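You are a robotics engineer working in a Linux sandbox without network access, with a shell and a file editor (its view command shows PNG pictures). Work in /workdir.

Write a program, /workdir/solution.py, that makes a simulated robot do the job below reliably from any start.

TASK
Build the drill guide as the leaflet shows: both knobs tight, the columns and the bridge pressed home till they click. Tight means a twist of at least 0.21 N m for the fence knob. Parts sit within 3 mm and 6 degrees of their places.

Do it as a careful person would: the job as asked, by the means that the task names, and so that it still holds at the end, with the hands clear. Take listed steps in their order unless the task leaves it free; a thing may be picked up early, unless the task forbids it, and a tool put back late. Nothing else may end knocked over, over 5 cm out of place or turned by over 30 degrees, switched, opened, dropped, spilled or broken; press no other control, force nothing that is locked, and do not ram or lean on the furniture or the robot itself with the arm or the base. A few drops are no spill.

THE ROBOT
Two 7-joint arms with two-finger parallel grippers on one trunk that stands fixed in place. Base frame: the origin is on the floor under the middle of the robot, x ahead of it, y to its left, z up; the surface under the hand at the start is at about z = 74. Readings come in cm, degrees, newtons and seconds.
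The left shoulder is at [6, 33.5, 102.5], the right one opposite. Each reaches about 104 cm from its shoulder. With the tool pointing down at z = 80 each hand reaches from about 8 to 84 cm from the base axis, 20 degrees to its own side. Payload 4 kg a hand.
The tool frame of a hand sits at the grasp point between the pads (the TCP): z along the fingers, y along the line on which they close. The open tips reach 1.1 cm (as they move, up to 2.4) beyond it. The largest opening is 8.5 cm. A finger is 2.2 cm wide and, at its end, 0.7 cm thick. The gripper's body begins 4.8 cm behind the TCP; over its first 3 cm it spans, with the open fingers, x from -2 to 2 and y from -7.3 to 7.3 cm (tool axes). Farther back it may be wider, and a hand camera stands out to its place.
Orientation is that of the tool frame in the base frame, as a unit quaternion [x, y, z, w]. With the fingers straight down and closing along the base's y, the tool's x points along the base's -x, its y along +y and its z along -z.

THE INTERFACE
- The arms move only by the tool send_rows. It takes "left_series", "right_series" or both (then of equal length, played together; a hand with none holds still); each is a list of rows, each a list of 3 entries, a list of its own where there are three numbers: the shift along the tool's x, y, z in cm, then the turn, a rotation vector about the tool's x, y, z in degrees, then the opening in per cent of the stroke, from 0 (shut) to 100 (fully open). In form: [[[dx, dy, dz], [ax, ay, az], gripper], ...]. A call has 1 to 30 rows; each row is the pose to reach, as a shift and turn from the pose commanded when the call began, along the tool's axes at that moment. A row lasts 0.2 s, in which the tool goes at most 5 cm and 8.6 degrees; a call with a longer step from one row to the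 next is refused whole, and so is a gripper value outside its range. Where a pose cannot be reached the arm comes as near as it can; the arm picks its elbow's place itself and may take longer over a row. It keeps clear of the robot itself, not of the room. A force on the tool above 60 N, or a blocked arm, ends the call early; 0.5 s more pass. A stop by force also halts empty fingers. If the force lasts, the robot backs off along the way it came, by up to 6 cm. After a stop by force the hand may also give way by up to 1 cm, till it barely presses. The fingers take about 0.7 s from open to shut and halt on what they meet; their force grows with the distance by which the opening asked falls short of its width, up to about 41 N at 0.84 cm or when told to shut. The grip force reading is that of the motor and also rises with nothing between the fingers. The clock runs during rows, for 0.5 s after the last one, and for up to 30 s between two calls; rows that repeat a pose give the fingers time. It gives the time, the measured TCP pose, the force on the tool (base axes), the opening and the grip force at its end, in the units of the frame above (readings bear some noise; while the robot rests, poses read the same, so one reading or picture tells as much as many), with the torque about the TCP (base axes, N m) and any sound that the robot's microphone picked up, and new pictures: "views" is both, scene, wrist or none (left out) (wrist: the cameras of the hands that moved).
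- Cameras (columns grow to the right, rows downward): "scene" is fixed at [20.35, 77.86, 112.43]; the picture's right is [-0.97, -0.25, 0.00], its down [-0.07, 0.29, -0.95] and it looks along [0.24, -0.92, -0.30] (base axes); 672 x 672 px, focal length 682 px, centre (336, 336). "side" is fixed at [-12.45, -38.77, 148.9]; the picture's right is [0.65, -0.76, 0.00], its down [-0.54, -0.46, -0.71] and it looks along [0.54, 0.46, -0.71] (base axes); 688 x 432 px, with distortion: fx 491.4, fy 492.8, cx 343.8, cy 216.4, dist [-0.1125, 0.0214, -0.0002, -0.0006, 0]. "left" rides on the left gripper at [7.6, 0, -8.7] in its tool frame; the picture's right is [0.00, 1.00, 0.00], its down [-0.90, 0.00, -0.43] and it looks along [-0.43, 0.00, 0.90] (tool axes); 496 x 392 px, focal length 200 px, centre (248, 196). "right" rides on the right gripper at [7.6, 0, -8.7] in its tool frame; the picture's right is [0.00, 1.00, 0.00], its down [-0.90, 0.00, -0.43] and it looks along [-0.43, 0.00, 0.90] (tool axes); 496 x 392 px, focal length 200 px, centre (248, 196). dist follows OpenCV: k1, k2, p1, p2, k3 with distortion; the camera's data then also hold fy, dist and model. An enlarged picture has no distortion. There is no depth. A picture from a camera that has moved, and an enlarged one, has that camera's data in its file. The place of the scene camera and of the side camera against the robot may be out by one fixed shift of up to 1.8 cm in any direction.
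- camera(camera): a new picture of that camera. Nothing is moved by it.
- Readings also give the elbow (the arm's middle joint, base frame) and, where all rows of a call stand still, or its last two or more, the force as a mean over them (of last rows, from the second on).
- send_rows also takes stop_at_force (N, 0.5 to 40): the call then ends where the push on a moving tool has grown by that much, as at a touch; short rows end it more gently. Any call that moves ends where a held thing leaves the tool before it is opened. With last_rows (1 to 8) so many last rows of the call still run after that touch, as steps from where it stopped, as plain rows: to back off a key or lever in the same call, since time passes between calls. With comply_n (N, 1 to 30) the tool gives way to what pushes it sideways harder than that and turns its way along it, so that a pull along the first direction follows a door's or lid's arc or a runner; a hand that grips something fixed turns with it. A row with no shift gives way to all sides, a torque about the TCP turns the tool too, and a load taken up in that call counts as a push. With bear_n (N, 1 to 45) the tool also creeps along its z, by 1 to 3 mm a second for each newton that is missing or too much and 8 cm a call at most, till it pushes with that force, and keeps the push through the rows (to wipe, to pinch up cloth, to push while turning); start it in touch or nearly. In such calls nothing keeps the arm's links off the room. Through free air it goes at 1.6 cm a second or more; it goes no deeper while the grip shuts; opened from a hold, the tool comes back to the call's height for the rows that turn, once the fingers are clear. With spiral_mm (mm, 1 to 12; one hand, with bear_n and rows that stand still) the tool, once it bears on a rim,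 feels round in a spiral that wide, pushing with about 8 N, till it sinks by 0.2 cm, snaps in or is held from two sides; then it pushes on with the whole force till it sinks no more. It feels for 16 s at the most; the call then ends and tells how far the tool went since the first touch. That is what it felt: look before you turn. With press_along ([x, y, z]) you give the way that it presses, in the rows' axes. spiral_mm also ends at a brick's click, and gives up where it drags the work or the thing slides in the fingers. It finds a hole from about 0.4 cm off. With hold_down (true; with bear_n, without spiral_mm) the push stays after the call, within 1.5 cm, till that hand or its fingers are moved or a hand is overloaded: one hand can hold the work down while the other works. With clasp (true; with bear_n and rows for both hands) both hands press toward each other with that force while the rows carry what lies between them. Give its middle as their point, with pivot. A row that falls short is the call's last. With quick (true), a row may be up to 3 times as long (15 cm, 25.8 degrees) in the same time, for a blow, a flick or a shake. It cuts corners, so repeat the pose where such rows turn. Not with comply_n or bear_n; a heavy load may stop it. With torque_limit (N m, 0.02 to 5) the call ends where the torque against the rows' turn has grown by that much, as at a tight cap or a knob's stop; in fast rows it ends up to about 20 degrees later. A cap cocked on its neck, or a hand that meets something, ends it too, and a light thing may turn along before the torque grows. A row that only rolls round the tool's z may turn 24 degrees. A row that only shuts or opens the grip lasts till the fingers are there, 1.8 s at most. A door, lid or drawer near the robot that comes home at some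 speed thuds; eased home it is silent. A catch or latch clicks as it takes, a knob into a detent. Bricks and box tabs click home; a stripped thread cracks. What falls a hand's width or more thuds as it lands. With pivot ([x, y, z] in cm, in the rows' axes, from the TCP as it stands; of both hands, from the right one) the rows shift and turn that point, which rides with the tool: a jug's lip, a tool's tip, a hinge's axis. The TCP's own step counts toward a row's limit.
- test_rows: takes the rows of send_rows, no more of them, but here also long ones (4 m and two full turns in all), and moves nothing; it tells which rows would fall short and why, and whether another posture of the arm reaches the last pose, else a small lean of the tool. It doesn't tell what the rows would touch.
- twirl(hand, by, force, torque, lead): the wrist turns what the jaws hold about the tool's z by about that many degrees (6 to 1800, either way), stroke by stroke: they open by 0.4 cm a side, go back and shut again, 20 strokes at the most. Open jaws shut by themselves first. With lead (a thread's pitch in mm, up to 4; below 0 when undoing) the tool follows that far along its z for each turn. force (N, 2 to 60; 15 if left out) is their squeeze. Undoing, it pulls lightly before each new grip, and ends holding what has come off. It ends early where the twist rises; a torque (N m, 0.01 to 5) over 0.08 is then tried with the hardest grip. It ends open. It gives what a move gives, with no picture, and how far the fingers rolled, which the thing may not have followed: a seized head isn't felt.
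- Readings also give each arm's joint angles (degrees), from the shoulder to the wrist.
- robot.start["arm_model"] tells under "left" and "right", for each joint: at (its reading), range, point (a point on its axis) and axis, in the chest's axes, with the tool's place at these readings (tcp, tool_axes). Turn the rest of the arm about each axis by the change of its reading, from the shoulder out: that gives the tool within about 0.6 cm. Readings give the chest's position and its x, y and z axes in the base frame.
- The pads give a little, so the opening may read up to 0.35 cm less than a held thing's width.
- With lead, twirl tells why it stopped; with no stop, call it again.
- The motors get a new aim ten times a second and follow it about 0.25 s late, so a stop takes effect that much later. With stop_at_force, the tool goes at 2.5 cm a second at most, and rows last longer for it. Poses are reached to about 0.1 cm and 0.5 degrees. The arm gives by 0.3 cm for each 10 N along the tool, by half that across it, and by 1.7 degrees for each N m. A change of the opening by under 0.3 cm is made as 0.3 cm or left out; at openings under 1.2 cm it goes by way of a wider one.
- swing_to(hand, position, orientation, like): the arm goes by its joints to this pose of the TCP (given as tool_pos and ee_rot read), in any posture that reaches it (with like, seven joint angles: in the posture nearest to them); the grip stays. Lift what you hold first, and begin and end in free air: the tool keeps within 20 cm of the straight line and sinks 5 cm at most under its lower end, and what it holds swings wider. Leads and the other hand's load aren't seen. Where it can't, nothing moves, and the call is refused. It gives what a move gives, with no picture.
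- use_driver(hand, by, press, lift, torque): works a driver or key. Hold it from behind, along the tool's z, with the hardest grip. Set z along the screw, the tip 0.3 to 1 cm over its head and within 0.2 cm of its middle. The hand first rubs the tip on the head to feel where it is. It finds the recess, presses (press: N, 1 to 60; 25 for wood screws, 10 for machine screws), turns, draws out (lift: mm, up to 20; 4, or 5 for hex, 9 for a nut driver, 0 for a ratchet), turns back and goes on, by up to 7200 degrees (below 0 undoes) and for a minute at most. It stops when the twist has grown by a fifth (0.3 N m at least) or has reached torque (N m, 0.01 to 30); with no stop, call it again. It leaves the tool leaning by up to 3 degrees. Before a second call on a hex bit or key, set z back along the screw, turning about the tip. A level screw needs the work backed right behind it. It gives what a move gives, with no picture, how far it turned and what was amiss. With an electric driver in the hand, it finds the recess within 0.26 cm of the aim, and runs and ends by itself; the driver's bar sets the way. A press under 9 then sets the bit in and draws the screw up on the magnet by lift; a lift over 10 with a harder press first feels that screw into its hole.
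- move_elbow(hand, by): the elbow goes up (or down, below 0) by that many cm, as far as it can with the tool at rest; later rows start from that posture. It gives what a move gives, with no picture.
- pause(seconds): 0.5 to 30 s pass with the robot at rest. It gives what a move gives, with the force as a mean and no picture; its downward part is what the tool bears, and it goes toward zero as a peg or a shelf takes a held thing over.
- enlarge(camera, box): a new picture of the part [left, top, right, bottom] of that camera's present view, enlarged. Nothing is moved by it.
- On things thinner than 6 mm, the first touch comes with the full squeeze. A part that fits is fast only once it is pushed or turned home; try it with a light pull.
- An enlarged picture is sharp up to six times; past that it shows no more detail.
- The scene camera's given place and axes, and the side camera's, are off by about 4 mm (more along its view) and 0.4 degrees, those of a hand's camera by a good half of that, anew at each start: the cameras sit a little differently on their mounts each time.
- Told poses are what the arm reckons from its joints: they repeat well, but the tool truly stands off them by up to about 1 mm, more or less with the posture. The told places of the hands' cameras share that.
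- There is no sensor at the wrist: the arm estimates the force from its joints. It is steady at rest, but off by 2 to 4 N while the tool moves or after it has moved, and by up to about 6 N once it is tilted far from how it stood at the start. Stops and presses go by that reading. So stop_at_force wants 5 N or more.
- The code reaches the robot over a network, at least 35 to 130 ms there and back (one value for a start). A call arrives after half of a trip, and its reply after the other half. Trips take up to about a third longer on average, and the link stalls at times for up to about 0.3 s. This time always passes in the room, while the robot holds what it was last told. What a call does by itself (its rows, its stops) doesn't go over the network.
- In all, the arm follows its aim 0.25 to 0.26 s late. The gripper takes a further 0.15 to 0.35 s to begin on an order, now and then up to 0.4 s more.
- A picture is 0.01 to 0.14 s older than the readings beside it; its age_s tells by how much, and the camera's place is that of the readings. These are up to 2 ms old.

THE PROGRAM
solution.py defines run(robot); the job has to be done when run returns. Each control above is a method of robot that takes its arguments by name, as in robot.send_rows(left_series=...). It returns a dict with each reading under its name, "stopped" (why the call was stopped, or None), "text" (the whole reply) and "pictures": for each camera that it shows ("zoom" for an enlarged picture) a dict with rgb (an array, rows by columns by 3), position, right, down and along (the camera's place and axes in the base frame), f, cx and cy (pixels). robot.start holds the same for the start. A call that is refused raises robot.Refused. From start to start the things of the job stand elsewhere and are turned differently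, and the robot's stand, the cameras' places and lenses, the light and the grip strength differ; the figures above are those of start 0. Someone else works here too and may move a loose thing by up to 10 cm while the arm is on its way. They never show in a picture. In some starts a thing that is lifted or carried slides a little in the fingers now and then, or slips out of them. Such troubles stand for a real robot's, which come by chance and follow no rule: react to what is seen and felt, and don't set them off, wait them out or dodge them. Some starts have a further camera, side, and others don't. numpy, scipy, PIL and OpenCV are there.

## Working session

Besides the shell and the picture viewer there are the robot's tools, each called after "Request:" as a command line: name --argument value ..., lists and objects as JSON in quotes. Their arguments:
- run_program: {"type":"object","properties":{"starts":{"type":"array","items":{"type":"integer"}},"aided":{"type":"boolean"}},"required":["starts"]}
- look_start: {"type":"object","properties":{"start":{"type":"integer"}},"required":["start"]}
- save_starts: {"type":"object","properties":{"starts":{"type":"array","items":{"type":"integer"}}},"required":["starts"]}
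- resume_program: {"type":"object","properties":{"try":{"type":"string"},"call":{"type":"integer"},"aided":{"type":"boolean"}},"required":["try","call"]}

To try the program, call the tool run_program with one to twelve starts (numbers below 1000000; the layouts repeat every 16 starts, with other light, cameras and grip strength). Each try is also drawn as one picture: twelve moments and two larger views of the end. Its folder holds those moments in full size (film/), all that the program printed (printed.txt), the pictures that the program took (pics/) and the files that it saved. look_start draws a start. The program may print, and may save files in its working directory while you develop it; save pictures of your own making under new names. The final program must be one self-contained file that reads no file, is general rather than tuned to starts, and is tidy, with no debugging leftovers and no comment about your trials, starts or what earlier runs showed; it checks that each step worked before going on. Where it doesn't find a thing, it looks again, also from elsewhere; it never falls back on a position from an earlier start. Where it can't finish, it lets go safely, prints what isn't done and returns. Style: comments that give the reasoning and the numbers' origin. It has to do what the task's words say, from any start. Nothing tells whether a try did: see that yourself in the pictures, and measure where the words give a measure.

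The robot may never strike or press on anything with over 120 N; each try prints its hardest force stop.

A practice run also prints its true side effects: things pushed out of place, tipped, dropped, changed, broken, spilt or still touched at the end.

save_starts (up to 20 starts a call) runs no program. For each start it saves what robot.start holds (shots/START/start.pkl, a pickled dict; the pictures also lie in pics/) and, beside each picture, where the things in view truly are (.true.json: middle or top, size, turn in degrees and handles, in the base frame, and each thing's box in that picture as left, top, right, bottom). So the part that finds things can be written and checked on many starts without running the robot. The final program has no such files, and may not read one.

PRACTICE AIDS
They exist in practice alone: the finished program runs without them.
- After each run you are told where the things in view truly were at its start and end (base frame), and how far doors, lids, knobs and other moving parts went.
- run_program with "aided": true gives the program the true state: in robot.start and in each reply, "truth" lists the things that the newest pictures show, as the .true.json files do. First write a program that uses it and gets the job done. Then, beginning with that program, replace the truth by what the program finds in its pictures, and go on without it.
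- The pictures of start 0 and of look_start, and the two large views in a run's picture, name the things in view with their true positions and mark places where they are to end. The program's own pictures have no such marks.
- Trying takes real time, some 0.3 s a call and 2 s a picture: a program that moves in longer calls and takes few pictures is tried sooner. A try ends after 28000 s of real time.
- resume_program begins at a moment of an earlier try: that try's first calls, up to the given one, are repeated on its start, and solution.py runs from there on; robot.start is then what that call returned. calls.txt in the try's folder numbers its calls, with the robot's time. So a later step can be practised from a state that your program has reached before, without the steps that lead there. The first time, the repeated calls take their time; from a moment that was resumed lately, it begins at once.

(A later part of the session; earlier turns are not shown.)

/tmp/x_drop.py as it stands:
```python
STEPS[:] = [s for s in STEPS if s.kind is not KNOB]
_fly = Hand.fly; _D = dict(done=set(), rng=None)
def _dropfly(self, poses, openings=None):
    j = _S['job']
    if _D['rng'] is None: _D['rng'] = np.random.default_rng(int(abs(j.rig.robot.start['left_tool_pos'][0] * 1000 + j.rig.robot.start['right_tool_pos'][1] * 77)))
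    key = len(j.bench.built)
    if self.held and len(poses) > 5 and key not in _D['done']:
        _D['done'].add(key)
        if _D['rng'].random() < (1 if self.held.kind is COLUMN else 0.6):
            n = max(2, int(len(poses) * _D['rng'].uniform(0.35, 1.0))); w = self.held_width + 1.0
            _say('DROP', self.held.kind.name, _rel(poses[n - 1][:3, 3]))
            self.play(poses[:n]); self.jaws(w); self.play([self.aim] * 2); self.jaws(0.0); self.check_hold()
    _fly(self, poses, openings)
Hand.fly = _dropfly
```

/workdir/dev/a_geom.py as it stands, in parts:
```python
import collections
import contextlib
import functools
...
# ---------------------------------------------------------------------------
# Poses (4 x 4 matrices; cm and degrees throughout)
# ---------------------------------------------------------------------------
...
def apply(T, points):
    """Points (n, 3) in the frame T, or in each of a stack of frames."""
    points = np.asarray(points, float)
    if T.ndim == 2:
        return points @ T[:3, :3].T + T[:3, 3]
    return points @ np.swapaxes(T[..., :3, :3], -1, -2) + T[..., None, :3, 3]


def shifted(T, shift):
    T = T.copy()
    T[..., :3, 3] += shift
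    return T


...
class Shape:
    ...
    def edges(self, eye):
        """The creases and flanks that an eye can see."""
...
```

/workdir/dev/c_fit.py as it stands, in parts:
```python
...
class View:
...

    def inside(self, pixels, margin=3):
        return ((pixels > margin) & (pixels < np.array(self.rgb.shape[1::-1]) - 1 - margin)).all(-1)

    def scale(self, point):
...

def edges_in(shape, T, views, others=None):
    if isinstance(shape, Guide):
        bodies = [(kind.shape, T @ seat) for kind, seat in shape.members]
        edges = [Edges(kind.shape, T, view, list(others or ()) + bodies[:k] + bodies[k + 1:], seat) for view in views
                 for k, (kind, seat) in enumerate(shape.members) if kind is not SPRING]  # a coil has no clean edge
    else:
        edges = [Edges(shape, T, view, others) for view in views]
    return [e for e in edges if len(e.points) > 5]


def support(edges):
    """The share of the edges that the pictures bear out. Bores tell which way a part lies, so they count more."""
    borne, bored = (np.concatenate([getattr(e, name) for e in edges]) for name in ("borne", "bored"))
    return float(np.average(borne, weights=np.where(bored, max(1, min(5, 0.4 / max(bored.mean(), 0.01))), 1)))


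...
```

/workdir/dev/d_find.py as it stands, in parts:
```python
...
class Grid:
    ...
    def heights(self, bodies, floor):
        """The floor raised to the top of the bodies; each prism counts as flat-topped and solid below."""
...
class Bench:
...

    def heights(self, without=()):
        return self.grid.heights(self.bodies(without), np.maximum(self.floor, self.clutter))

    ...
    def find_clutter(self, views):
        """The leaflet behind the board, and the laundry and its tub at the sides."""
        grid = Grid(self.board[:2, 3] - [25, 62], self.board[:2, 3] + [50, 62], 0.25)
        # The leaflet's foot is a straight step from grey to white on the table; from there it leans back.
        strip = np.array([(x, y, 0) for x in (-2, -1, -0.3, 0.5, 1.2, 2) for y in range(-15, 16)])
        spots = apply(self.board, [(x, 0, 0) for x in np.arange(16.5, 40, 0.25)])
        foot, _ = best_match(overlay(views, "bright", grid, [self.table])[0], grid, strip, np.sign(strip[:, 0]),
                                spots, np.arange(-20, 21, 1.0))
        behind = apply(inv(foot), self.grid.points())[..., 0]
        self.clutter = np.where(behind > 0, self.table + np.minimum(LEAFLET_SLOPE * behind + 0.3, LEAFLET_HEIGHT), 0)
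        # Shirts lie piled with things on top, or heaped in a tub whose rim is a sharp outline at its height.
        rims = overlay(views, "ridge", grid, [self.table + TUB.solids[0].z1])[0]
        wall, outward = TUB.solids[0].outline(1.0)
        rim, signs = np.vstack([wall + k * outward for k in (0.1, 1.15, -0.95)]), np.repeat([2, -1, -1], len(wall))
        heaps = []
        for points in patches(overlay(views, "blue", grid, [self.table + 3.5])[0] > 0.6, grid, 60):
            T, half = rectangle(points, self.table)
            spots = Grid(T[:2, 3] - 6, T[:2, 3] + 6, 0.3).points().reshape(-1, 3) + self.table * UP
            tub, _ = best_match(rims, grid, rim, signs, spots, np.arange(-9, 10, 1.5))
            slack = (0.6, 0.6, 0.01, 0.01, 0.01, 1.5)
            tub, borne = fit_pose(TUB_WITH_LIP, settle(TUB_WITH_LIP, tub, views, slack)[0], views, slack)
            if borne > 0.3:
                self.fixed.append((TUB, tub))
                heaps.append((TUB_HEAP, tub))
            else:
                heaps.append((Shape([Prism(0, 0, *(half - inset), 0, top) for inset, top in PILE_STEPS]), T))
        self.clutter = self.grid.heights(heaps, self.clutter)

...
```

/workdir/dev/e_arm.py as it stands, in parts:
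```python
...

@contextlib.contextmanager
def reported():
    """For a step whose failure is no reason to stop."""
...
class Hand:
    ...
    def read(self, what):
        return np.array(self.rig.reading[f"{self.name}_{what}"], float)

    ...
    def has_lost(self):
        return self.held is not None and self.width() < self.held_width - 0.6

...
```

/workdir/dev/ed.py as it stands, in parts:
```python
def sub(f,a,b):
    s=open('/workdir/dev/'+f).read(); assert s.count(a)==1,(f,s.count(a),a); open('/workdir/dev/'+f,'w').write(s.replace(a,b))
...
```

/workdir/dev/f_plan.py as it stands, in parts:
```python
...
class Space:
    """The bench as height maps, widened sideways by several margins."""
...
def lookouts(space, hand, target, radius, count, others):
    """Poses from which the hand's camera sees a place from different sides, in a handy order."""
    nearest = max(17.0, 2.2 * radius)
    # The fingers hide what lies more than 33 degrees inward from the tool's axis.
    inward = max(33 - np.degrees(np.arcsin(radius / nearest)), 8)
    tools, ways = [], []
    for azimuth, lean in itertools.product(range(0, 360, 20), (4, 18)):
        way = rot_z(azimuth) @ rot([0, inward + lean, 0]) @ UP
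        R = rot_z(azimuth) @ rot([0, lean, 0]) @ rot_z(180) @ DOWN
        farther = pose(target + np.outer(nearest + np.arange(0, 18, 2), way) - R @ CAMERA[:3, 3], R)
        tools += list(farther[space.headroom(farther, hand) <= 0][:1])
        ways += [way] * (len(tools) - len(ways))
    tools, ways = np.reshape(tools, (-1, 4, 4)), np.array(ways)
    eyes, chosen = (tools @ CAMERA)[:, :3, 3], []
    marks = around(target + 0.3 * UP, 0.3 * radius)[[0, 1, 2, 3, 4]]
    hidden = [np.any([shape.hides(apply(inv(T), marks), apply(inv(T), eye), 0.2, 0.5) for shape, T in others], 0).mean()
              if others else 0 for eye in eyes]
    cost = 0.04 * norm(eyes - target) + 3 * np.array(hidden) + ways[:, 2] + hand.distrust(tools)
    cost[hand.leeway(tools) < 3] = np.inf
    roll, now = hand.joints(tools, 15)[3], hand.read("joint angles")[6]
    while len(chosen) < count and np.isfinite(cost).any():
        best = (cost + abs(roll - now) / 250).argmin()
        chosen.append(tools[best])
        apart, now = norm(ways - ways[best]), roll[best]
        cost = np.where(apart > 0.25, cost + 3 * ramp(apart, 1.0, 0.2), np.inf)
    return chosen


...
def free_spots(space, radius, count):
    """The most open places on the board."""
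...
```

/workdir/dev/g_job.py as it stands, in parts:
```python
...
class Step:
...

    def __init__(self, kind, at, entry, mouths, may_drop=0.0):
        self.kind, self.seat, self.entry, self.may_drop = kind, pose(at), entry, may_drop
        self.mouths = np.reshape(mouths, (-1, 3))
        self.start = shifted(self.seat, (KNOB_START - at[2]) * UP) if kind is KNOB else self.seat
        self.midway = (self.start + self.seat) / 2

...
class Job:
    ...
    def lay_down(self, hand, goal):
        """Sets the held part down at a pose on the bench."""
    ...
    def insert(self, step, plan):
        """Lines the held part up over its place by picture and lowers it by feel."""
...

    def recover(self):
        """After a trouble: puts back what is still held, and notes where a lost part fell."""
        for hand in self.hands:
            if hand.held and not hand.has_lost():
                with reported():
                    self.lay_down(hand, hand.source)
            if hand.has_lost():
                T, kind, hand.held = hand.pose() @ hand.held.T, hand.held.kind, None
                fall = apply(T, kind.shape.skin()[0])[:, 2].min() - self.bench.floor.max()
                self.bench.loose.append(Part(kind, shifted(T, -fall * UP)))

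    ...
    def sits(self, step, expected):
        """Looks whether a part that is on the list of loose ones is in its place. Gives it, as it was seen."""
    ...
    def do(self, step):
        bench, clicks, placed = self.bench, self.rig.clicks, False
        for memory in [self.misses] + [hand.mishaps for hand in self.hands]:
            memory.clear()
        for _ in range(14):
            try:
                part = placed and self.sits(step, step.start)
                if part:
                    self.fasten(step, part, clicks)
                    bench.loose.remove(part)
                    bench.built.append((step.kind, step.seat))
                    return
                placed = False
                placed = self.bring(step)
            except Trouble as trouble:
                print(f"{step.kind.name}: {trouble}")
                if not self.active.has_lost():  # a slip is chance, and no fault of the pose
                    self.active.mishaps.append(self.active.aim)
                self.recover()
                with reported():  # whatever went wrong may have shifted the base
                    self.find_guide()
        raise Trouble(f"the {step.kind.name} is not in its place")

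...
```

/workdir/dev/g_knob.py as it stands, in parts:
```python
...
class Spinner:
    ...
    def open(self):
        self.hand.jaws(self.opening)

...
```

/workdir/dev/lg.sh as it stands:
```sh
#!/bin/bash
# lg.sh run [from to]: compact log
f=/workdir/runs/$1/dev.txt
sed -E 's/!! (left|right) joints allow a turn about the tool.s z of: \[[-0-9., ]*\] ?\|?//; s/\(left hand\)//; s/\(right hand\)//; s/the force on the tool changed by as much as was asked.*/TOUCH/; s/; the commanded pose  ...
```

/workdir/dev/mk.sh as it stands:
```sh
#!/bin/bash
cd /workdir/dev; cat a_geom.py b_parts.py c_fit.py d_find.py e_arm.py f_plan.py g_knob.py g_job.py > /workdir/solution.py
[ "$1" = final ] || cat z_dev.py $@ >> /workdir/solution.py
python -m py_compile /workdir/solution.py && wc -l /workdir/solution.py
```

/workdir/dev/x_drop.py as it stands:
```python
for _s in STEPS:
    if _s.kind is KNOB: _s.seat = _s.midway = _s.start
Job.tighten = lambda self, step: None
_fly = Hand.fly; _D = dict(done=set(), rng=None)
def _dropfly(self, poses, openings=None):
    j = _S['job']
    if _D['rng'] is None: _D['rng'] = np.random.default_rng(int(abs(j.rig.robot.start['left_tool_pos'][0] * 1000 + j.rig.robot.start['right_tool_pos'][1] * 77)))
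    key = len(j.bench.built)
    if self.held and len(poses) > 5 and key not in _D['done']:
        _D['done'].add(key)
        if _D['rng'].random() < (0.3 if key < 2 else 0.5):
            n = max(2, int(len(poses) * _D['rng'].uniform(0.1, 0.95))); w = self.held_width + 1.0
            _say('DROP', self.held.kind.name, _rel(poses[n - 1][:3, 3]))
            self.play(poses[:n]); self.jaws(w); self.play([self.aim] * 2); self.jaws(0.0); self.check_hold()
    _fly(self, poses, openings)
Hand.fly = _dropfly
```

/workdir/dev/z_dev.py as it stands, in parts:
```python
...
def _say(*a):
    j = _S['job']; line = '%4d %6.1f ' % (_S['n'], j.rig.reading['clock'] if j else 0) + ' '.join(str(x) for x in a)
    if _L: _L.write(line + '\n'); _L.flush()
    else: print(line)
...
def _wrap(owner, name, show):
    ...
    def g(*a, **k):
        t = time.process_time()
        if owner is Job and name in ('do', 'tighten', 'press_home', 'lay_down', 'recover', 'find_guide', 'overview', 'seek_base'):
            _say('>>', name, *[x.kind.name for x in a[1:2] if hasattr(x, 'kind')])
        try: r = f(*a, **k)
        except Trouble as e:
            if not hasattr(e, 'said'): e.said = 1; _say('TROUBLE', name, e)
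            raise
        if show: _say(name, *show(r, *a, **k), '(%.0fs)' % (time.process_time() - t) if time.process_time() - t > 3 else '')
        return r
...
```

```bash
cd /workdir/dev; python turns.py 030_start95 030_start79 030_start96 030_start97 030_start98 030_start104; for r in 95 79 96 97 98 104; do echo "== $r"; grep -c "move_elbow\|'by': 25" ../runs/030_start$r/dev.txt; grep -E "TROUBLE|heard|END|REFUSED" ../runs/030_start$r/dev.txt | sed -E 's/ +/ /g; s/F \[.*!!//' | cut -c1-170; done
```

```text
== 030_start95
-1 first 36.0 final 2198.0 -1(9.2) 258(9.2) 519(9.1) 780(9.0) 1038(9.0) 1297(8.9) 1557(8.8) 1818(8.7) 2077(8.7) 2087(8.7) 2097(8.7) 2107(8.6) 2117(8.6) 2127(8.6) 2137(8.6) 2147(8.6) 2157(8.6) 2167(8.6) 2177(8.6) 2185(8.6) 2193(8.6)
1 first 309.0 final 2197.0 258(9.2) 517(9.1) 777(9.0) 843(9.0) 1103(8.9) 1364(8.9) 1623(8.8) 1882(8.7) 1907(8.7) 2076(8.7) 2086(8.7) 2096(8.7) 2106(8.6) 2116(8.6) 2127(8.6) 2137(8.6) 2147(8.6) 2158(8.6) 2167(8.6) 2177(8.6) 2186(8.6) 2194(8.6)
== 030_start79
-1 first 285.0 final 2195.0 261(9.2) 524(9.1) 781(9.0) 1038(9.0) 1296(8.9) 1557(8.8) 1820(8.7) 2077(8.7) 2087(8.7) 2097(8.7) 2107(8.6) 2117(8.6) 2126(8.6) 2136(8.6) 2145(8.6) 2155(8.6) 2165(8.6) 2173(8.6) 2182(8.6) 2190(8.6) 2195(8.6)
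1 first 138.0 final 2201.0 260(9.2) 411(9.1) 671(9.1) 931(9.0) 1194(8.9) 1452(8.8) 1705(8.8) 1961(8.7) 2065(8.7) 2074(8.7) 2084(8.7) 2094(8.7) 2104(8.7) 2113(8.6) 2123(8.6) 2134(8.6) 2144(8.6) 2154(8.6) 2164(8.6) 2174(8.6) 2184(8.6) 2195(8.6)
== 030_start96
-1 first 26.0 final 2206.0 255(9.2) 512(9.1) 771(9.0) 1032(9.0) 1210(8.9) 1474(8.8) 1731(8.8) 1986(8.7) 2044(8.7) 2055(8.7) 2065(8.7) 2075(8.7) 2085(8.7) 2095(8.7) 2105(8.7) 2115(8.6) 2125(8.6) 2135(8.6) 2145(8.6) 2155(8.6) 2165(8.6) 2173(8.6) 2184(8.6) 2195(8.6) 2204(8.6) 2205(8.6) 2205(8.6)
1 first 137.0 final 2199.0 260(9.2) 520(9.1) 778(9.0) 1032(9.0) 1289(8.9) 1549(8.8) 1810(8.7) 2070(8.7) 2081(8.7) 2091(8.7) 2100(8.7) 2110(8.6) 2120(8.6) 2130(8.6) 2140(8.6) 2150(8.6) 2160(8.6) 2170(8.6) 2180(8.6) 2190(8.6) 2198(8.6)
== 030_start97
-1 first 319.0 final 2206.0 259(9.2) 518(9.1) 778(9.0) 1038(9.0) 1299(8.9) 1558(8.8) 1817(8.7) 2077(8.7) 2087(8.7) 2097(8.7) 2107(8.6) 2117(8.6) 2127(8.6) 2137(8.6) 2147(8.6) 2157(8.6) 2167(8.6) 2176(8.6) 2184(8.6) 2194(8.6) 2202(8.6)
1 first 154.0 final 2206.0 260(9.2) 520(9.1) 781(9.0) 1039(9.0) 1299(8.9) 1559(8.8) 1819(8.7) 2079(8.7) 2090(8.7) 2099(8.7) 2110(8.6) 2119(8.6) 2129(8.6) 2139(8.6) 2149(8.6) 2159(8.6) 2169(8.6) 2179(8.6) 2189(8.6) 2199(8.6) 2207(8.6)
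== 030_start98
-1 first 158.0 final 2203.0 260(9.2) 522(9.1) 781(9.0) 1035(9.0) 1289(8.9) 1547(8.8) 1807(8.7) 2068(8.7) 2079(8.7) 2088(8.7) 2098(8.7) 2109(8.6) 2119(8.6) 2128(8.6) 2138(8.6) 2148(8.6) 2158(8.6) 2169(8.6) 2178(8.6) 2187(8.6) 2195(8.6) 2203(8.6)
1 first 61.0 final 2197.0 262(9.2) 521(9.1) 776(9.0) 1033(9.0) 1292(8.9) 1553(8.8) 1814(8.7) 2070(8.7) 2079(8.7) 2089(8.7) 2099(8.7) 2109(8.6) 2119(8.6) 2129(8.6) 2139(8.6) 2149(8.6) 2159(8.6) 2169(8.6) 2179(8.6) 2189(8.6) 2197(8.6)
== 030_start104
-1 first 192.0 final 2205.0 260(9.2) 519(9.1) 780(9.0) 1040(9.0) 1298(8.9) 1557(8.8) 1817(8.7) 2078(8.7) 2088(8.7) 2098(8.7) 2108(8.6) 2118(8.6) 2128(8.6) 2138(8.6) 2147(8.6) 2157(8.6) 2167(8.6) 2177(8.6) 2188(8.6) 2197(8.6) 2205(8.6)
1 first 349.0 final 2203.0 259(9.2) 519(9.1) 779(9.0) 1039(9.0) 1299(8.9) 1558(8.8) 1817(8.7) 2078(8.7) 2088(8.7) 2098(8.7) 2108(8.6) 2118(8.6) 2128(8.6) 2138(8.6) 2148(8.6) 2158(8.6) 2168(8.6) 2178(8.6) 2187(8.6) 2198(8.6)
== 95
1
 400 621.9 . l 10 {'bear_n': 28} [ 1.07 -5.43 17.12]  left joints allow a turn about the tool's z of: [160.0, -230.0] | heard: snap
 431 686.5 . l 10 {'bear_n': 28} [ 1.6 5.37 17.27]  left joints allow a turn about the tool's z of: [120.0, -290.0] | heard: snap
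 619 1086.4 . r 10 {'bear_n': 28} [ 4.79 -0.38 19.22]  right joints allow a turn about the tool's z of: [270.0, -150.0] | heard: snap
 626 1099.0 END real 1632 cpu 196 rss 455
== 79
0
 400 622.3 . l 10 {'bear_n': 28} [ 1.62 -5.86 15.71]  left joints allow a turn about the tool's z of: [180.0, -210.0] | heard: snap
 432 690.1 . l 10 {'bear_n': 28} [ 1.63 5.14 15.59]  left joints allow a turn about the tool's z of: [120.0, -280.0] | heard: snap
 470 783.5 TROUBLE travel the spring seat has left the fingers
 658 1174.7 . r 10 {'bear_n': 28} [ 5.04 -0.18 19.36]  right joints allow a turn about the tool's z of: [270.0, -150.0] | heard: snap
 665 1187.6 END real 1771 cpu 244 rss 469
== 96
0
 410 638.8 . l 10 {'bear_n': 28} [ 1.31 -5.81 16.4 ]  left joints allow a turn about the tool's z of: [140.0, -290.0] | heard: snap
 442 700.0 . l 10 {'bear_n': 28} [ 1.64 5.25 15.96]  left joints allow a turn about the tool's z of: [140.0, -310.0] | heard: snap
 566 916.6 TROUBLE take the stop ring is no longer where it was seen
 645 1045.8 . r 10 {'bear_n': 28} [ 5.04 -0.2 19.3 ]  right joints allow a turn about the tool's z of: [270.0, -170.0] | heard: snap
 652 1059.0 END real 1618 cpu 118 rss 323
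== 97
1
 395 637.2 . l 10 {'bear_n': 28} [ 1.38 -5.76 16.94]  left joints allow a turn about the tool's z of: [130.0, -300.0] | heard: snap
 421 677.7 . l 10 {'bear_n': 28} [ 1.51 5.13 17.08]  left joints allow a turn about the tool's z of: [130.0, -310.0] | heard: snap
 596 1003.7 . r 10 {'bear_n': 28} [ 4.92 -0.21 19.27]  right joints allow a turn about the tool's z of: [250.0, -160.0] | heard: snap
 603 1016.8 END real 1586 cpu 143 rss 371
== 98
1
 395 611.1 . l 10 {'bear_n': 28} [ 1.43 -5.85 15.98]  left joints allow a turn about the tool's z of: [130.0, -290.0] | heard: snap
 419 648.6 . l 10 {'bear_n': 28} [ 1.71 5.27 15.54]  left joints allow a turn about the tool's z of: [140.0, -310.0] | heard: snap
 602 975.4 . r 10 {'bear_n': 28} [ 5.06 -0.23 19.38]  right joints allow a turn about the tool's z of: [270.0, -170.0] | heard: snap
 610 989.7 END real 1532 cpu 120 rss 316
== 104
5
 409 638.5 . l 10 {'bear_n': 28} [ 1.56 -5.41 15.85]  left joints allow a turn about the tool's z of: [110.0, -280.0] | heard: snap
 433 676.2 . l 10 {'bear_n': 28} [ 1.69 5.52 17.05]  left joints allow a turn about the tool's z of: [120.0, -300.0] | heard: snap
 587 960.9 TROUBLE take the stop ring is no longer where it was seen
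 661 1112.3 . r 10 {'bear_n': 28} [ 5.11 -0.06 19.25]  right joints allow a turn about the tool's z of: [250.0, -140.0] | heard: snap
 668 1125.6 END real 1666 cpu 142 rss 409
```

```bash
cd /workdir/dev; for r in 96 104; do echo "== $r"; n=$(grep -n ">> do stop ring" ../runs/030_start$r/dev.txt | cut -d: -f2 | awk '{print $1}'); ./lg.sh 030_start$r $n $((n+50)) | grep -v " \. [lr] " | cut -c1-200 | head -28; done
```

```text
== 96
 559 900.4 fit measure_guide 1 shift [0.05 0.02 0. ] turn [-0. 0. -0.19] support 0.54 base [ 0.08 -0.03 -0. ] -1.7
 559 900.4 scored sits 1 0.62 shift [ 0.04 0.04 -0. ] turn 0.3 ERR [-0.07 0.04 -0.07] tilt 0/0
 559 900.4 sits carriage True 
 559 900.4 >> do stop ring
 564 912.3 inspect stop ring [-1.15 29.89 -0.07] tilt 42 yaw 109 score 0.45 ERR [ 0. -0.06 -0.02] tilt 42/35 from [-1.18 29.62 0.1 ] 0.50 
 564 912.3 plan_for left True cost 5.2 gap 0.80 drop 0.4 lean 11 52 held [-0.45 0. 1.76] goal [ 1.42 -5.57 13.79] 0 
 566 916.6 fit take 1 shift [-0.01 0. -0. ] turn [ 0.13 0.01 -0. ] support 0.18 ERR [-0.01 -0.05 -0.03] tilt 42/35
 566 916.6 scored take 1 0.11 shift [-0.01 0. -0. ] turn 0.1 ERR [-0.01 -0.05 -0.03] tilt 42/35
 566 916.6 TROUBLE take the stop ring is no longer where it was seen
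 566 916.6 >> recover
 566 916.6 >> find_guide
 571 931.0 fit measure_guide 2 shift [-0.01 -0.17 -0. ] turn [-0. -0. 0.44] support 0.36 base [ 0.06 -0.2 -0.01] -1.2
 575 939.1 inspect stop ring [-1.11 29.9 -0.07] tilt 41 yaw 109 score 0.32 ERR [ 0.04 -0.05 -0.03] tilt 41/35 from [-1.15 29.89 -0.07] 0.45 
 581 947.7 inspect stop ring [-1.18 29.99 -0.14] tilt 33 yaw 108 score 0.36 ERR [-0.03 0.04 -0.09] tilt 33/35 from [-1.11 29.9 -0.07] 0.32 
 581 947.7 plan_for left True cost 4.6 gap 0.80 drop 0.4 lean 12 45 held [ 0.45 -0. 1.76] goal [ 1.45 -5.73 13.79] 0 
 583 952.2 fit take 1 shift [ 0.14 0. -0. ] turn [-0.54 -0.26 0.16] support 0.56 ERR [ 0.11 0.04 -0.1 ] tilt 34/35
 583 952.2 fit take 4 shift [ 0. 0. -0.] turn [-0.1 -0.02 0.04] support 0.50 ERR [-0.03 0.04 -0.1 ] tilt 33/35
 594 966.2 fit measure_hold 2 shift [-0.07 0.01 -0. ] turn [ 0.01 2.41 -0.03] support 0.53 ERR [ 0.07 -0.06 -0.08] tilt 3/3
 594 966.2 fit measure_hold 2 shift [-0.02 0. -0.15] turn [-0.07 7.62 0.2 ] support 0.75 ERR [-0.06 -0.03 -0.02] tilt 8/3
 594 966.2 fit measure_guide 2 shift [-0.04 -0.02 0. ] turn [-0. -0. 0.08] support 0.60 base [ 0.02 -0.22 -0.01] -1.2
 594 966.2 play_of [ 0.01 -0.01 0. ] 
 606 982.8 fit measure_guide 1 shift [ 0.11 0.01 -0. ] turn [-0. 0.01 -0.09] support 0.54 base [ 0.13 -0.21 -0.01] -1.2
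 606 982.8 scored sits 1 0.64 shift [ 0.02 -0.11 0.21] turn 1.3 ERR [-0.01 -0.2 0.24] tilt 1/0
 606 982.8 sits stop ring True 
 606 982.8 >> do depth stop
== 104
 579 943.3 fit measure_guide 1 shift [-0.02 0.01 -0. ] turn [ 0. -0. -0.02] support 0.58 base [ 0.21 -0.06 -0.02] -0.1
 579 943.3 scored sits 1 0.52 shift [ 0.02 0.03 -0.01] turn 0.2 ERR [-0. -0.04 -0.13] tilt 0/0
 579 943.3 sits carriage True 
 579 943.3 >> do stop ring
 585 957.7 inspect stop ring [14.03 17.26 0.06] tilt 37 yaw -5 score 0.64 ERR [ 0.05 -0.04 0.05] tilt 37/39 from [13.82 17.25 0.12] 0.54 
 585 957.7 plan_for left True cost 3.6 gap 0.80 drop 0.6 lean 8 45 held [-0.45 -0. 1.46] goal [ 1.7 -5.56 13.78] 0 
 587 960.9 fit take 1 shift [-0.01 0.01 0. ] turn [ 0. -0.02 -0. ] support 0.10 ERR [-1.76 6.57 0.65] tilt 37/0
 587 960.9 scored take 1 0.00 shift [-0.01 0.01 0. ] turn 0.0 ERR [-1.76 6.57 0.65] tilt 37/0
 587 960.9 TROUBLE take the stop ring is no longer where it was seen
 587 960.9 >> recover
 587 960.9 >> find_guide
 591 973.8 fit measure_guide 2 shift [0.06 0.03 0. ] turn [-0. 0. 0.23] support 0.48 base [ 0.27 -0.03 -0.01] 0.2
 595 982.0 inspect stop ring [14.03 17.26 0.06] tilt 37 yaw -5 score 0.12 ERR [-1.75 6.56 0.65] tilt 37/0 from [14.03 17.26 0.06] 0.64 
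 605 1001.0 inspect stop ring [15.82 10.73 -0.6 ] tilt 0 yaw -11 score 0.72 ERR [ 0.04 0.04 -0.01] tilt 0/0 from [15.85 10.71 -0.61] 0.70 
 605 1001.0 plan_for left True cost 1.1 gap 0.80 drop 0.0 lean 2 2 held [0. 0. 1.98] goal [ 1.78 -5.53 13.79] 0 (21s)
 608 1027.0 fit take 1 shift [-0. -0. 0.01] turn [-0.28 -0.18 0. ] support 0.63 ERR [ 0.04 0.03 -0. ] tilt 0/0
 608 1027.0 fit take 3 shift [-0. -0. 0.01] turn [-0.25 -0.09 0.01] support 0.65 ERR [0.04 0.04 0. ] tilt 0/0
 615 1036.5 fit measure_hold 2 shift [ 0.02 -0.03 0. ] turn [0.02 0.06 0.01] support 0.68 ERR [0.02 0.05 0. ] tilt 0/0
 615 1036.5 fit measure_hold 2 shift [-0. -0.04 0.03] turn [0.01 0.14 0. ] support 0.68 ERR [ 0.02 0.06 -0.03] tilt 0/0
 615 1036.5 fit measure_guide 2 shift [ 0.01 0. -0. ] turn [-0. 0. -0.26] support 0.53 base [ 0.28 -0.03 -0.01] -0.1
 615 1036.5 play_of [-0.02 -0. -0. ] 
 622 1047.1 fit measure_guide 1 shift [0.02 0.01 0. ] turn [0. 0. 0.06] support 0.50 base [ 0.3 -0.03 -0.01] -0.0
 622 1047.1 scored sits 1 0.66 shift [-0.06 -0.01 0.09] turn 2.3 ERR [ 0.05 -0.03 0.07] tilt 2/0
 622 1047.1 sits stop ring True 
 622 1047.1 >> do depth stop
 627 1061.4 inspect depth stop [-18.15 -10.86 5.24] tilt 0 yaw -1 score 0.45 ERR [-0.03 -0.05 -0.05] tilt 0/0 from [-18.26 -10.83 5.37] 0.45 
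 627 1061.4 plan_for right True cost 0.1 gap 0.80 drop 0.3 lean 0 0 held [0. 0. 1.46] goal [-1. 2.47 9.29] 0 
 629 1063.8 fit take 1 shift [-0.01 -0.01 -0. ] turn [-0.05 -0.16 -0.01] support 0.49 ERR [-0.05 -0.07 -0.05] tilt 0/0
```

```bash
cd /workdir/dev; sed -n 52,70p b_parts.py; cat a_geom.py b_parts.py c_fit.py d_find.py e_arm.py f_plan.py g_knob.py g_job.py > /tmp/all.py; python - <<'EOF'
import ast,re,collections
src=open('/tmp/all.py').read(); t=ast.parse(src)
words=collections.Counter(re.findall(r'[A-Za-z_]\w*',re.sub(r'#.*','',src)))
for n in ast.walk(t):
    if isinstance(n,(ast.FunctionDef,ast.ClassDef)) and words[n.name]<2: print('unused def',n.name)
    if isinstance(n,ast.Attribute) and isinstance(n.ctx,ast.Store) and not any(isinstance(m,ast.Attribute) and m.attr==n.attr and isinstance(m.ctx,ast.Load) for m in ast.walk(t)): print('attr never read',n.attr)
    if isinstance(n,ast.FunctionDef):
        st={m.id for m in ast.walk(n) if isinstance(m,ast.Name) and isinstance(m.ctx,ast.Store)}|{a.arg for a in n.args.args}
        ld={m.id for m in ast.walk(n) if isinstance(m,ast.Name) and isinstance(m.ctx,ast.Load)}
        u=st-ld-{'_','self'}
        if u: print('unused local',n.name,u)
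for n in t.body:
    if isinstance(n,ast.Assign):
        for m in ast.walk(n):
            if isinstance(m,ast.Name) and isinstance(m.ctx,ast.Store) and words[m.id]<2: print('unused const',m.id)
# optional args never passed
calls=collections.defaultdict(list)
for n in ast.walk(t):
    if isinstance(n,ast.Call):
        nm=n.func.attr if isinstance(n.func,ast.Attribute) else getattr(n.func,'id',None); calls[nm].append(n)
for n in ast.walk(t):
    if isinstance(n,ast.FunctionDef) and n.args.defaults and n.name!='__init__':
        args=[a.arg for a in n.args.args if a.arg!='self']
        for a in args[len(args)-len(n.args.defaults):]:
            i=args.index(a)
            used=[len(c.args)>i or any(k.arg==a for k in c.keywords) for c in calls[n.name]]
            if not any(used): print('never passed',n.name,a)
            if all(used): print('always passed',n.name,a)
print(max(len(l) for l in src.split('\n')))
EOF
```

```text
    [((0, 0, 1.5), 2.8, 1.2, ANY_WAY)], BOTH_ENDS, count=2)
COLUMN = Kind("column", "steel", Shape([disc(1.4, 0, 16.6, chamfer=0.18)], step=0.2),
              [((0, 0, z), 1.4, 4.0, ANY_WAY) for z in (14.4, 11.5, 8.3)],
              ONE_END, reversible=True, count=2)
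SEAT = Kind("spring seat", "black", Shape([disc(2.75, 0, 1.0)], [disc(1.5, 0, 1.0, chamfer=0.08)]),
            [((0, 0, 0.5), 2.75, 1.0, ANY_WAY)], ONE_END, reversible=True, count=2)
SPRING = Kind("spring", "coil", Shape([disc(2.05, 0, 6.0)], [disc(1.65, 0, 6.0)]),
              [((0, 0, z), 2.05, 3.0, ANY_WAY) for z in (4.5, 3.0)], ONE_END, reversible=True, count=2)
CARRIAGE = Kind("carriage", "teal", Shape(
    [disc(2.4, 0, 1.1, paint=False), disc(3.6, 1.1, 5.2, paint=False), disc(4.2, 5.2, 8.2),
     box(-0.9, 0.9, -5.5, 5.5, 5.2, 8.2), disc(3.0, 5.2, 8.2, 0, -5.5), disc(3.0, 5.2, 8.2, 0, 5.5),
     bar((0, 0), LUG_AT[:2], 2.0, 7.0, 8.2), disc(2.05, 8.2, 8.47, paint=False), disc(1.05, 8.47, 10.8, paint=False)],
    [disc(1.5, 5.2, 8.2, 0, y) for y in (-5.5, 5.5)] + [disc(0.88, 7.0, 8.2, *LUG_AT[:2])], step=0.3),
    [((0, 0, 6.9), 4.2, 2.6, (20, 28, 200, 208)), ((0, 0, 3.4), 3.6, 3.0, ANY_WAY)],
    ((0, 0), (0, 80), (0, -75), (0, -100), (0, 150), (0, -150)), twins=[HALF_TURN])
RING = Kind("stop ring", "red", Shape([disc(2.55, 0, 1.2)], [disc(1.5, 0, 1.2, chamfer=0.06)]),
            [((0, 0, 0.6), 2.55, 1.2, ANY_WAY)], ONE_END, reversible=True)
STOP = Kind("depth stop", "brass", Shape([disc(1.8, 4.5, 6.0), disc(0.8, 0, 4.5, paint=False)], step=0.2),
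            [((0, 0, 5.25), 1.8, 1.5, ANY_WAY)], ((0, 0), (0, 84), (0, 180)))
unused def run
attr never read borne
attr never read bored
always passed edges_in others
never passed inside margin
always passed heights without
120
```

View /workdir/runs/030_start95/film.png

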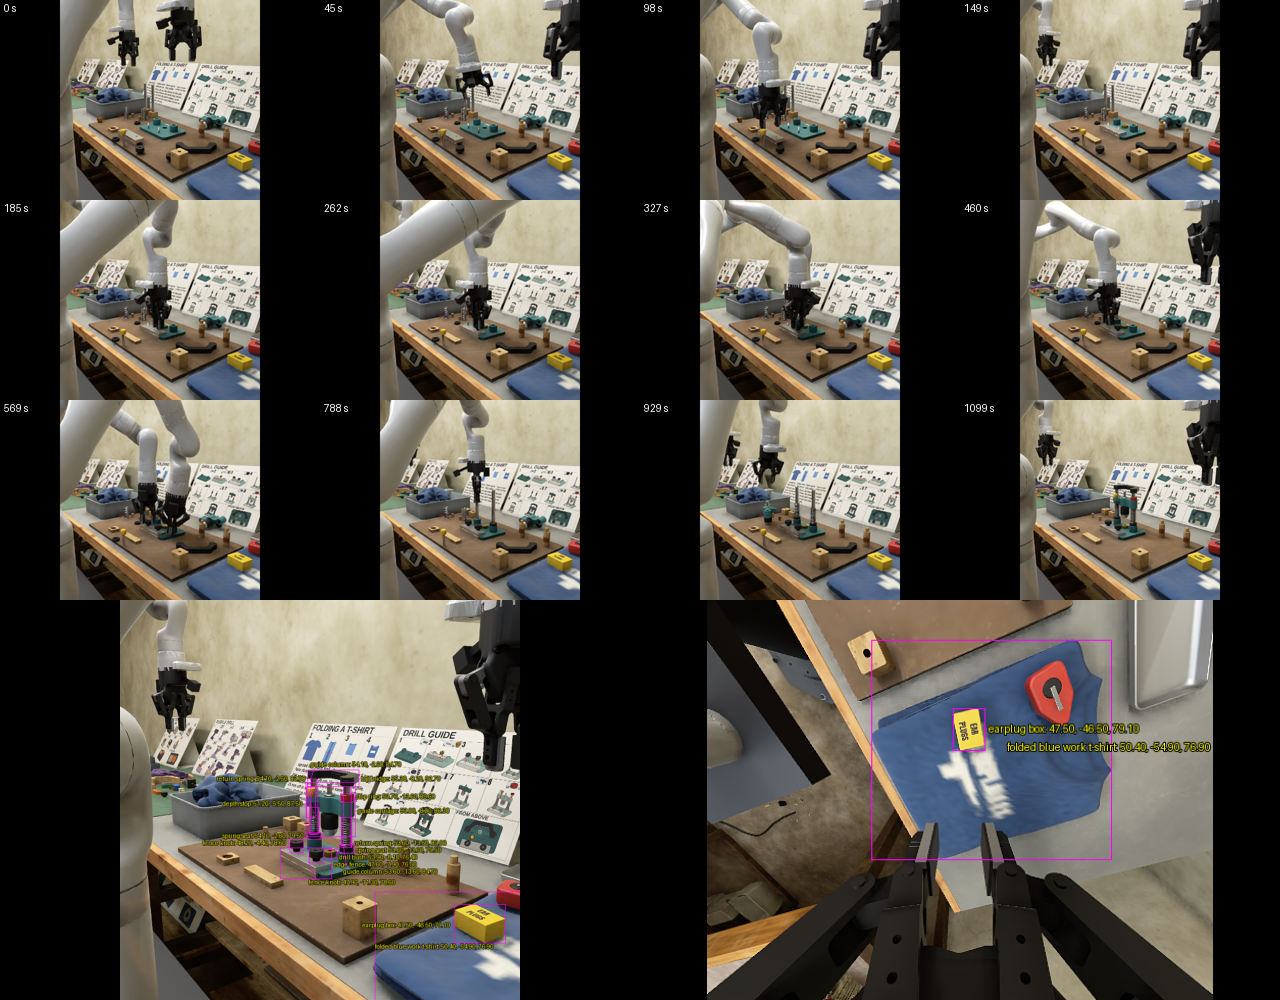

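```bash
cd /workdir/dev; cat > /tmp/e3.py <<'EOF'
import sys; sys.path.insert(0,'/workdir/dev')
from ed import *
sub('a_geom.py','import collections\n','''"""Builds the drill guide as its leaflet shows, with two arms and the cameras on their hands.

1. The cameras look over the bench. The base is found, the cameras are trued on it, and the parts and what
   stands round them are put on a map. Things are spotted by their colour and then fitted by their edges.
2. For each step of the leaflet the part is seen afresh from close by and taken by a grasp that also suits its
   place, with a stop on the board if it has to be turned over. It is lined up by picture and lowered by feel,
   and a look tells whether it sits.
3. The knobs are run down by the wrist and tightened till the twist is felt. The columns and the bridge are
   pressed till their click is heard.

Whatever is not as expected raises Trouble: the hand puts down what it holds, looks again and tries another way.
Lengths are in cm, angles in degrees and forces in N, in the robot's base frame unless another is named.
"""

import collections
''')
sub('a_geom.py','# Poses (4 x 4 matrices; cm and degrees throughout)','# Poses, as 4 x 4 matrices')
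sub('c_fit.py','''    def inside(self, pixels, margin=3):
        return ((pixels > margin) & (pixels < np.array(self.rgb.shape[1::-1]) - 1 - margin)).all(-1)
''','''    def inside(self, pixels):
        """Which pixels lie in the picture, with 3 to spare for finding an edge there."""
        return ((pixels > 3) & (pixels < np.array(self.rgb.shape[1::-1]) - 4)).all(-1)
''')
sub('c_fit.py','def edges_in(shape, T, views, others=None):','def edges_in(shape, T, views, others):')
sub('c_fit.py','''    borne, bored = (np.concatenate([getattr(e, name) for e in edges]) for name in ("borne", "bored"))
''','''    borne, bored = np.concatenate([e.borne for e in edges]), np.concatenate([e.bored for e in edges])
''')
sub('d_find.py','    def heights(self, without=()):','    def heights(self, without):')
sub('d_find.py','''np.sign(strip[:, 0]),
                                spots''','''np.sign(strip[:, 0]),
                             spots''')
sub('f_plan.py','np.reshape(tools, (-1, 4, 4)), np.array(ways)','np.reshape(tools, (-1, 4, 4)), np.reshape(ways, (-1, 3))')
sub('f_plan.py','0.3 * radius)[[0, 1, 2, 3, 4]]','0.3 * radius)[:5]')
sub('g_job.py','''    def recover(self):
        """After a trouble: puts back what is still held, and notes where a lost part fell."""
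        for hand in self.hands:
            if hand.held and not hand.has_lost():
                with reported():
                    self.lay_down(hand, hand.source)
''','''    def put_back(self, hand):
        """Lays the held part down where it came from, or failing that in the open."""
        skin = apply(hand.source, hand.held.kind.shape.skin()[0])
        foot = np.append(skin[:, :2].mean(0), skin[:, 2].min())
        for spot in [foot, *free_spots(Space(self.bench), 2.5, 3)]:
            if hand.held and not hand.has_lost():
                with reported():
                    self.lay_down(hand, shifted(hand.source, spot - foot))

    def recover(self):
        """After a trouble: puts back what is still held, and notes where a lost part fell."""
        for hand in self.hands:
            if hand.held:
                self.put_back(hand)
''')
sub('e_arm.py','''@contextlib.contextmanager
def reported():''','''# Pictures that show nothing of use leave a fit without edges, which numpy or OpenCV then refuses.
FAILURES = Trouble, ValueError, IndexError, cv2.error


@contextlib.contextmanager
def reported():''')
s=open('/workdir/dev/e_arm.py').read(); open('/workdir/dev/e_arm.py','w').write(s.replace('except Trouble as trouble','except FAILURES as trouble'))
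s=open('/workdir/dev/g_job.py').read(); open('/workdir/dev/g_job.py','w').write(s.replace('except Trouble as trouble','except FAILURES as trouble'))
sub('z_dev.py','''        except Trouble as e:
            if not hasattr(e, 'said'): e.said = 1; _say('TROUBLE', name, e)
''','''        except FAILURES as e:
            if not hasattr(e, 'said'): e.said = 1; _say('TROUBLE', name, e, '' if isinstance(e, Trouble) else 'BUG ' + traceback.format_exc())
''')
EOF
python /tmp/e3.py; ./mk.sh; grep -n "#" ../solution.py | sed -n 1,400p | grep -v -- "-----" | grep -i -E "trial|start|run |runs|earlier|layout|debug|tune" | head
```

```text
2458 /workdir/solution.py
1069:UPPER_ARM, FOREARM, WRIST = 42.1, 31.45, 30.95  # from the joints' points in robot.start["arm_model"]
1777:KNOB_START = 3.0  # where a knob stands on the first turn of its thread
1841:        self.turned = 0  # how far the knob that was put on last has been run down
```

```bash
cd /workdir/dev; ./mk.sh x_drop.py
```

```text
2474 /workdir/solution.py
```

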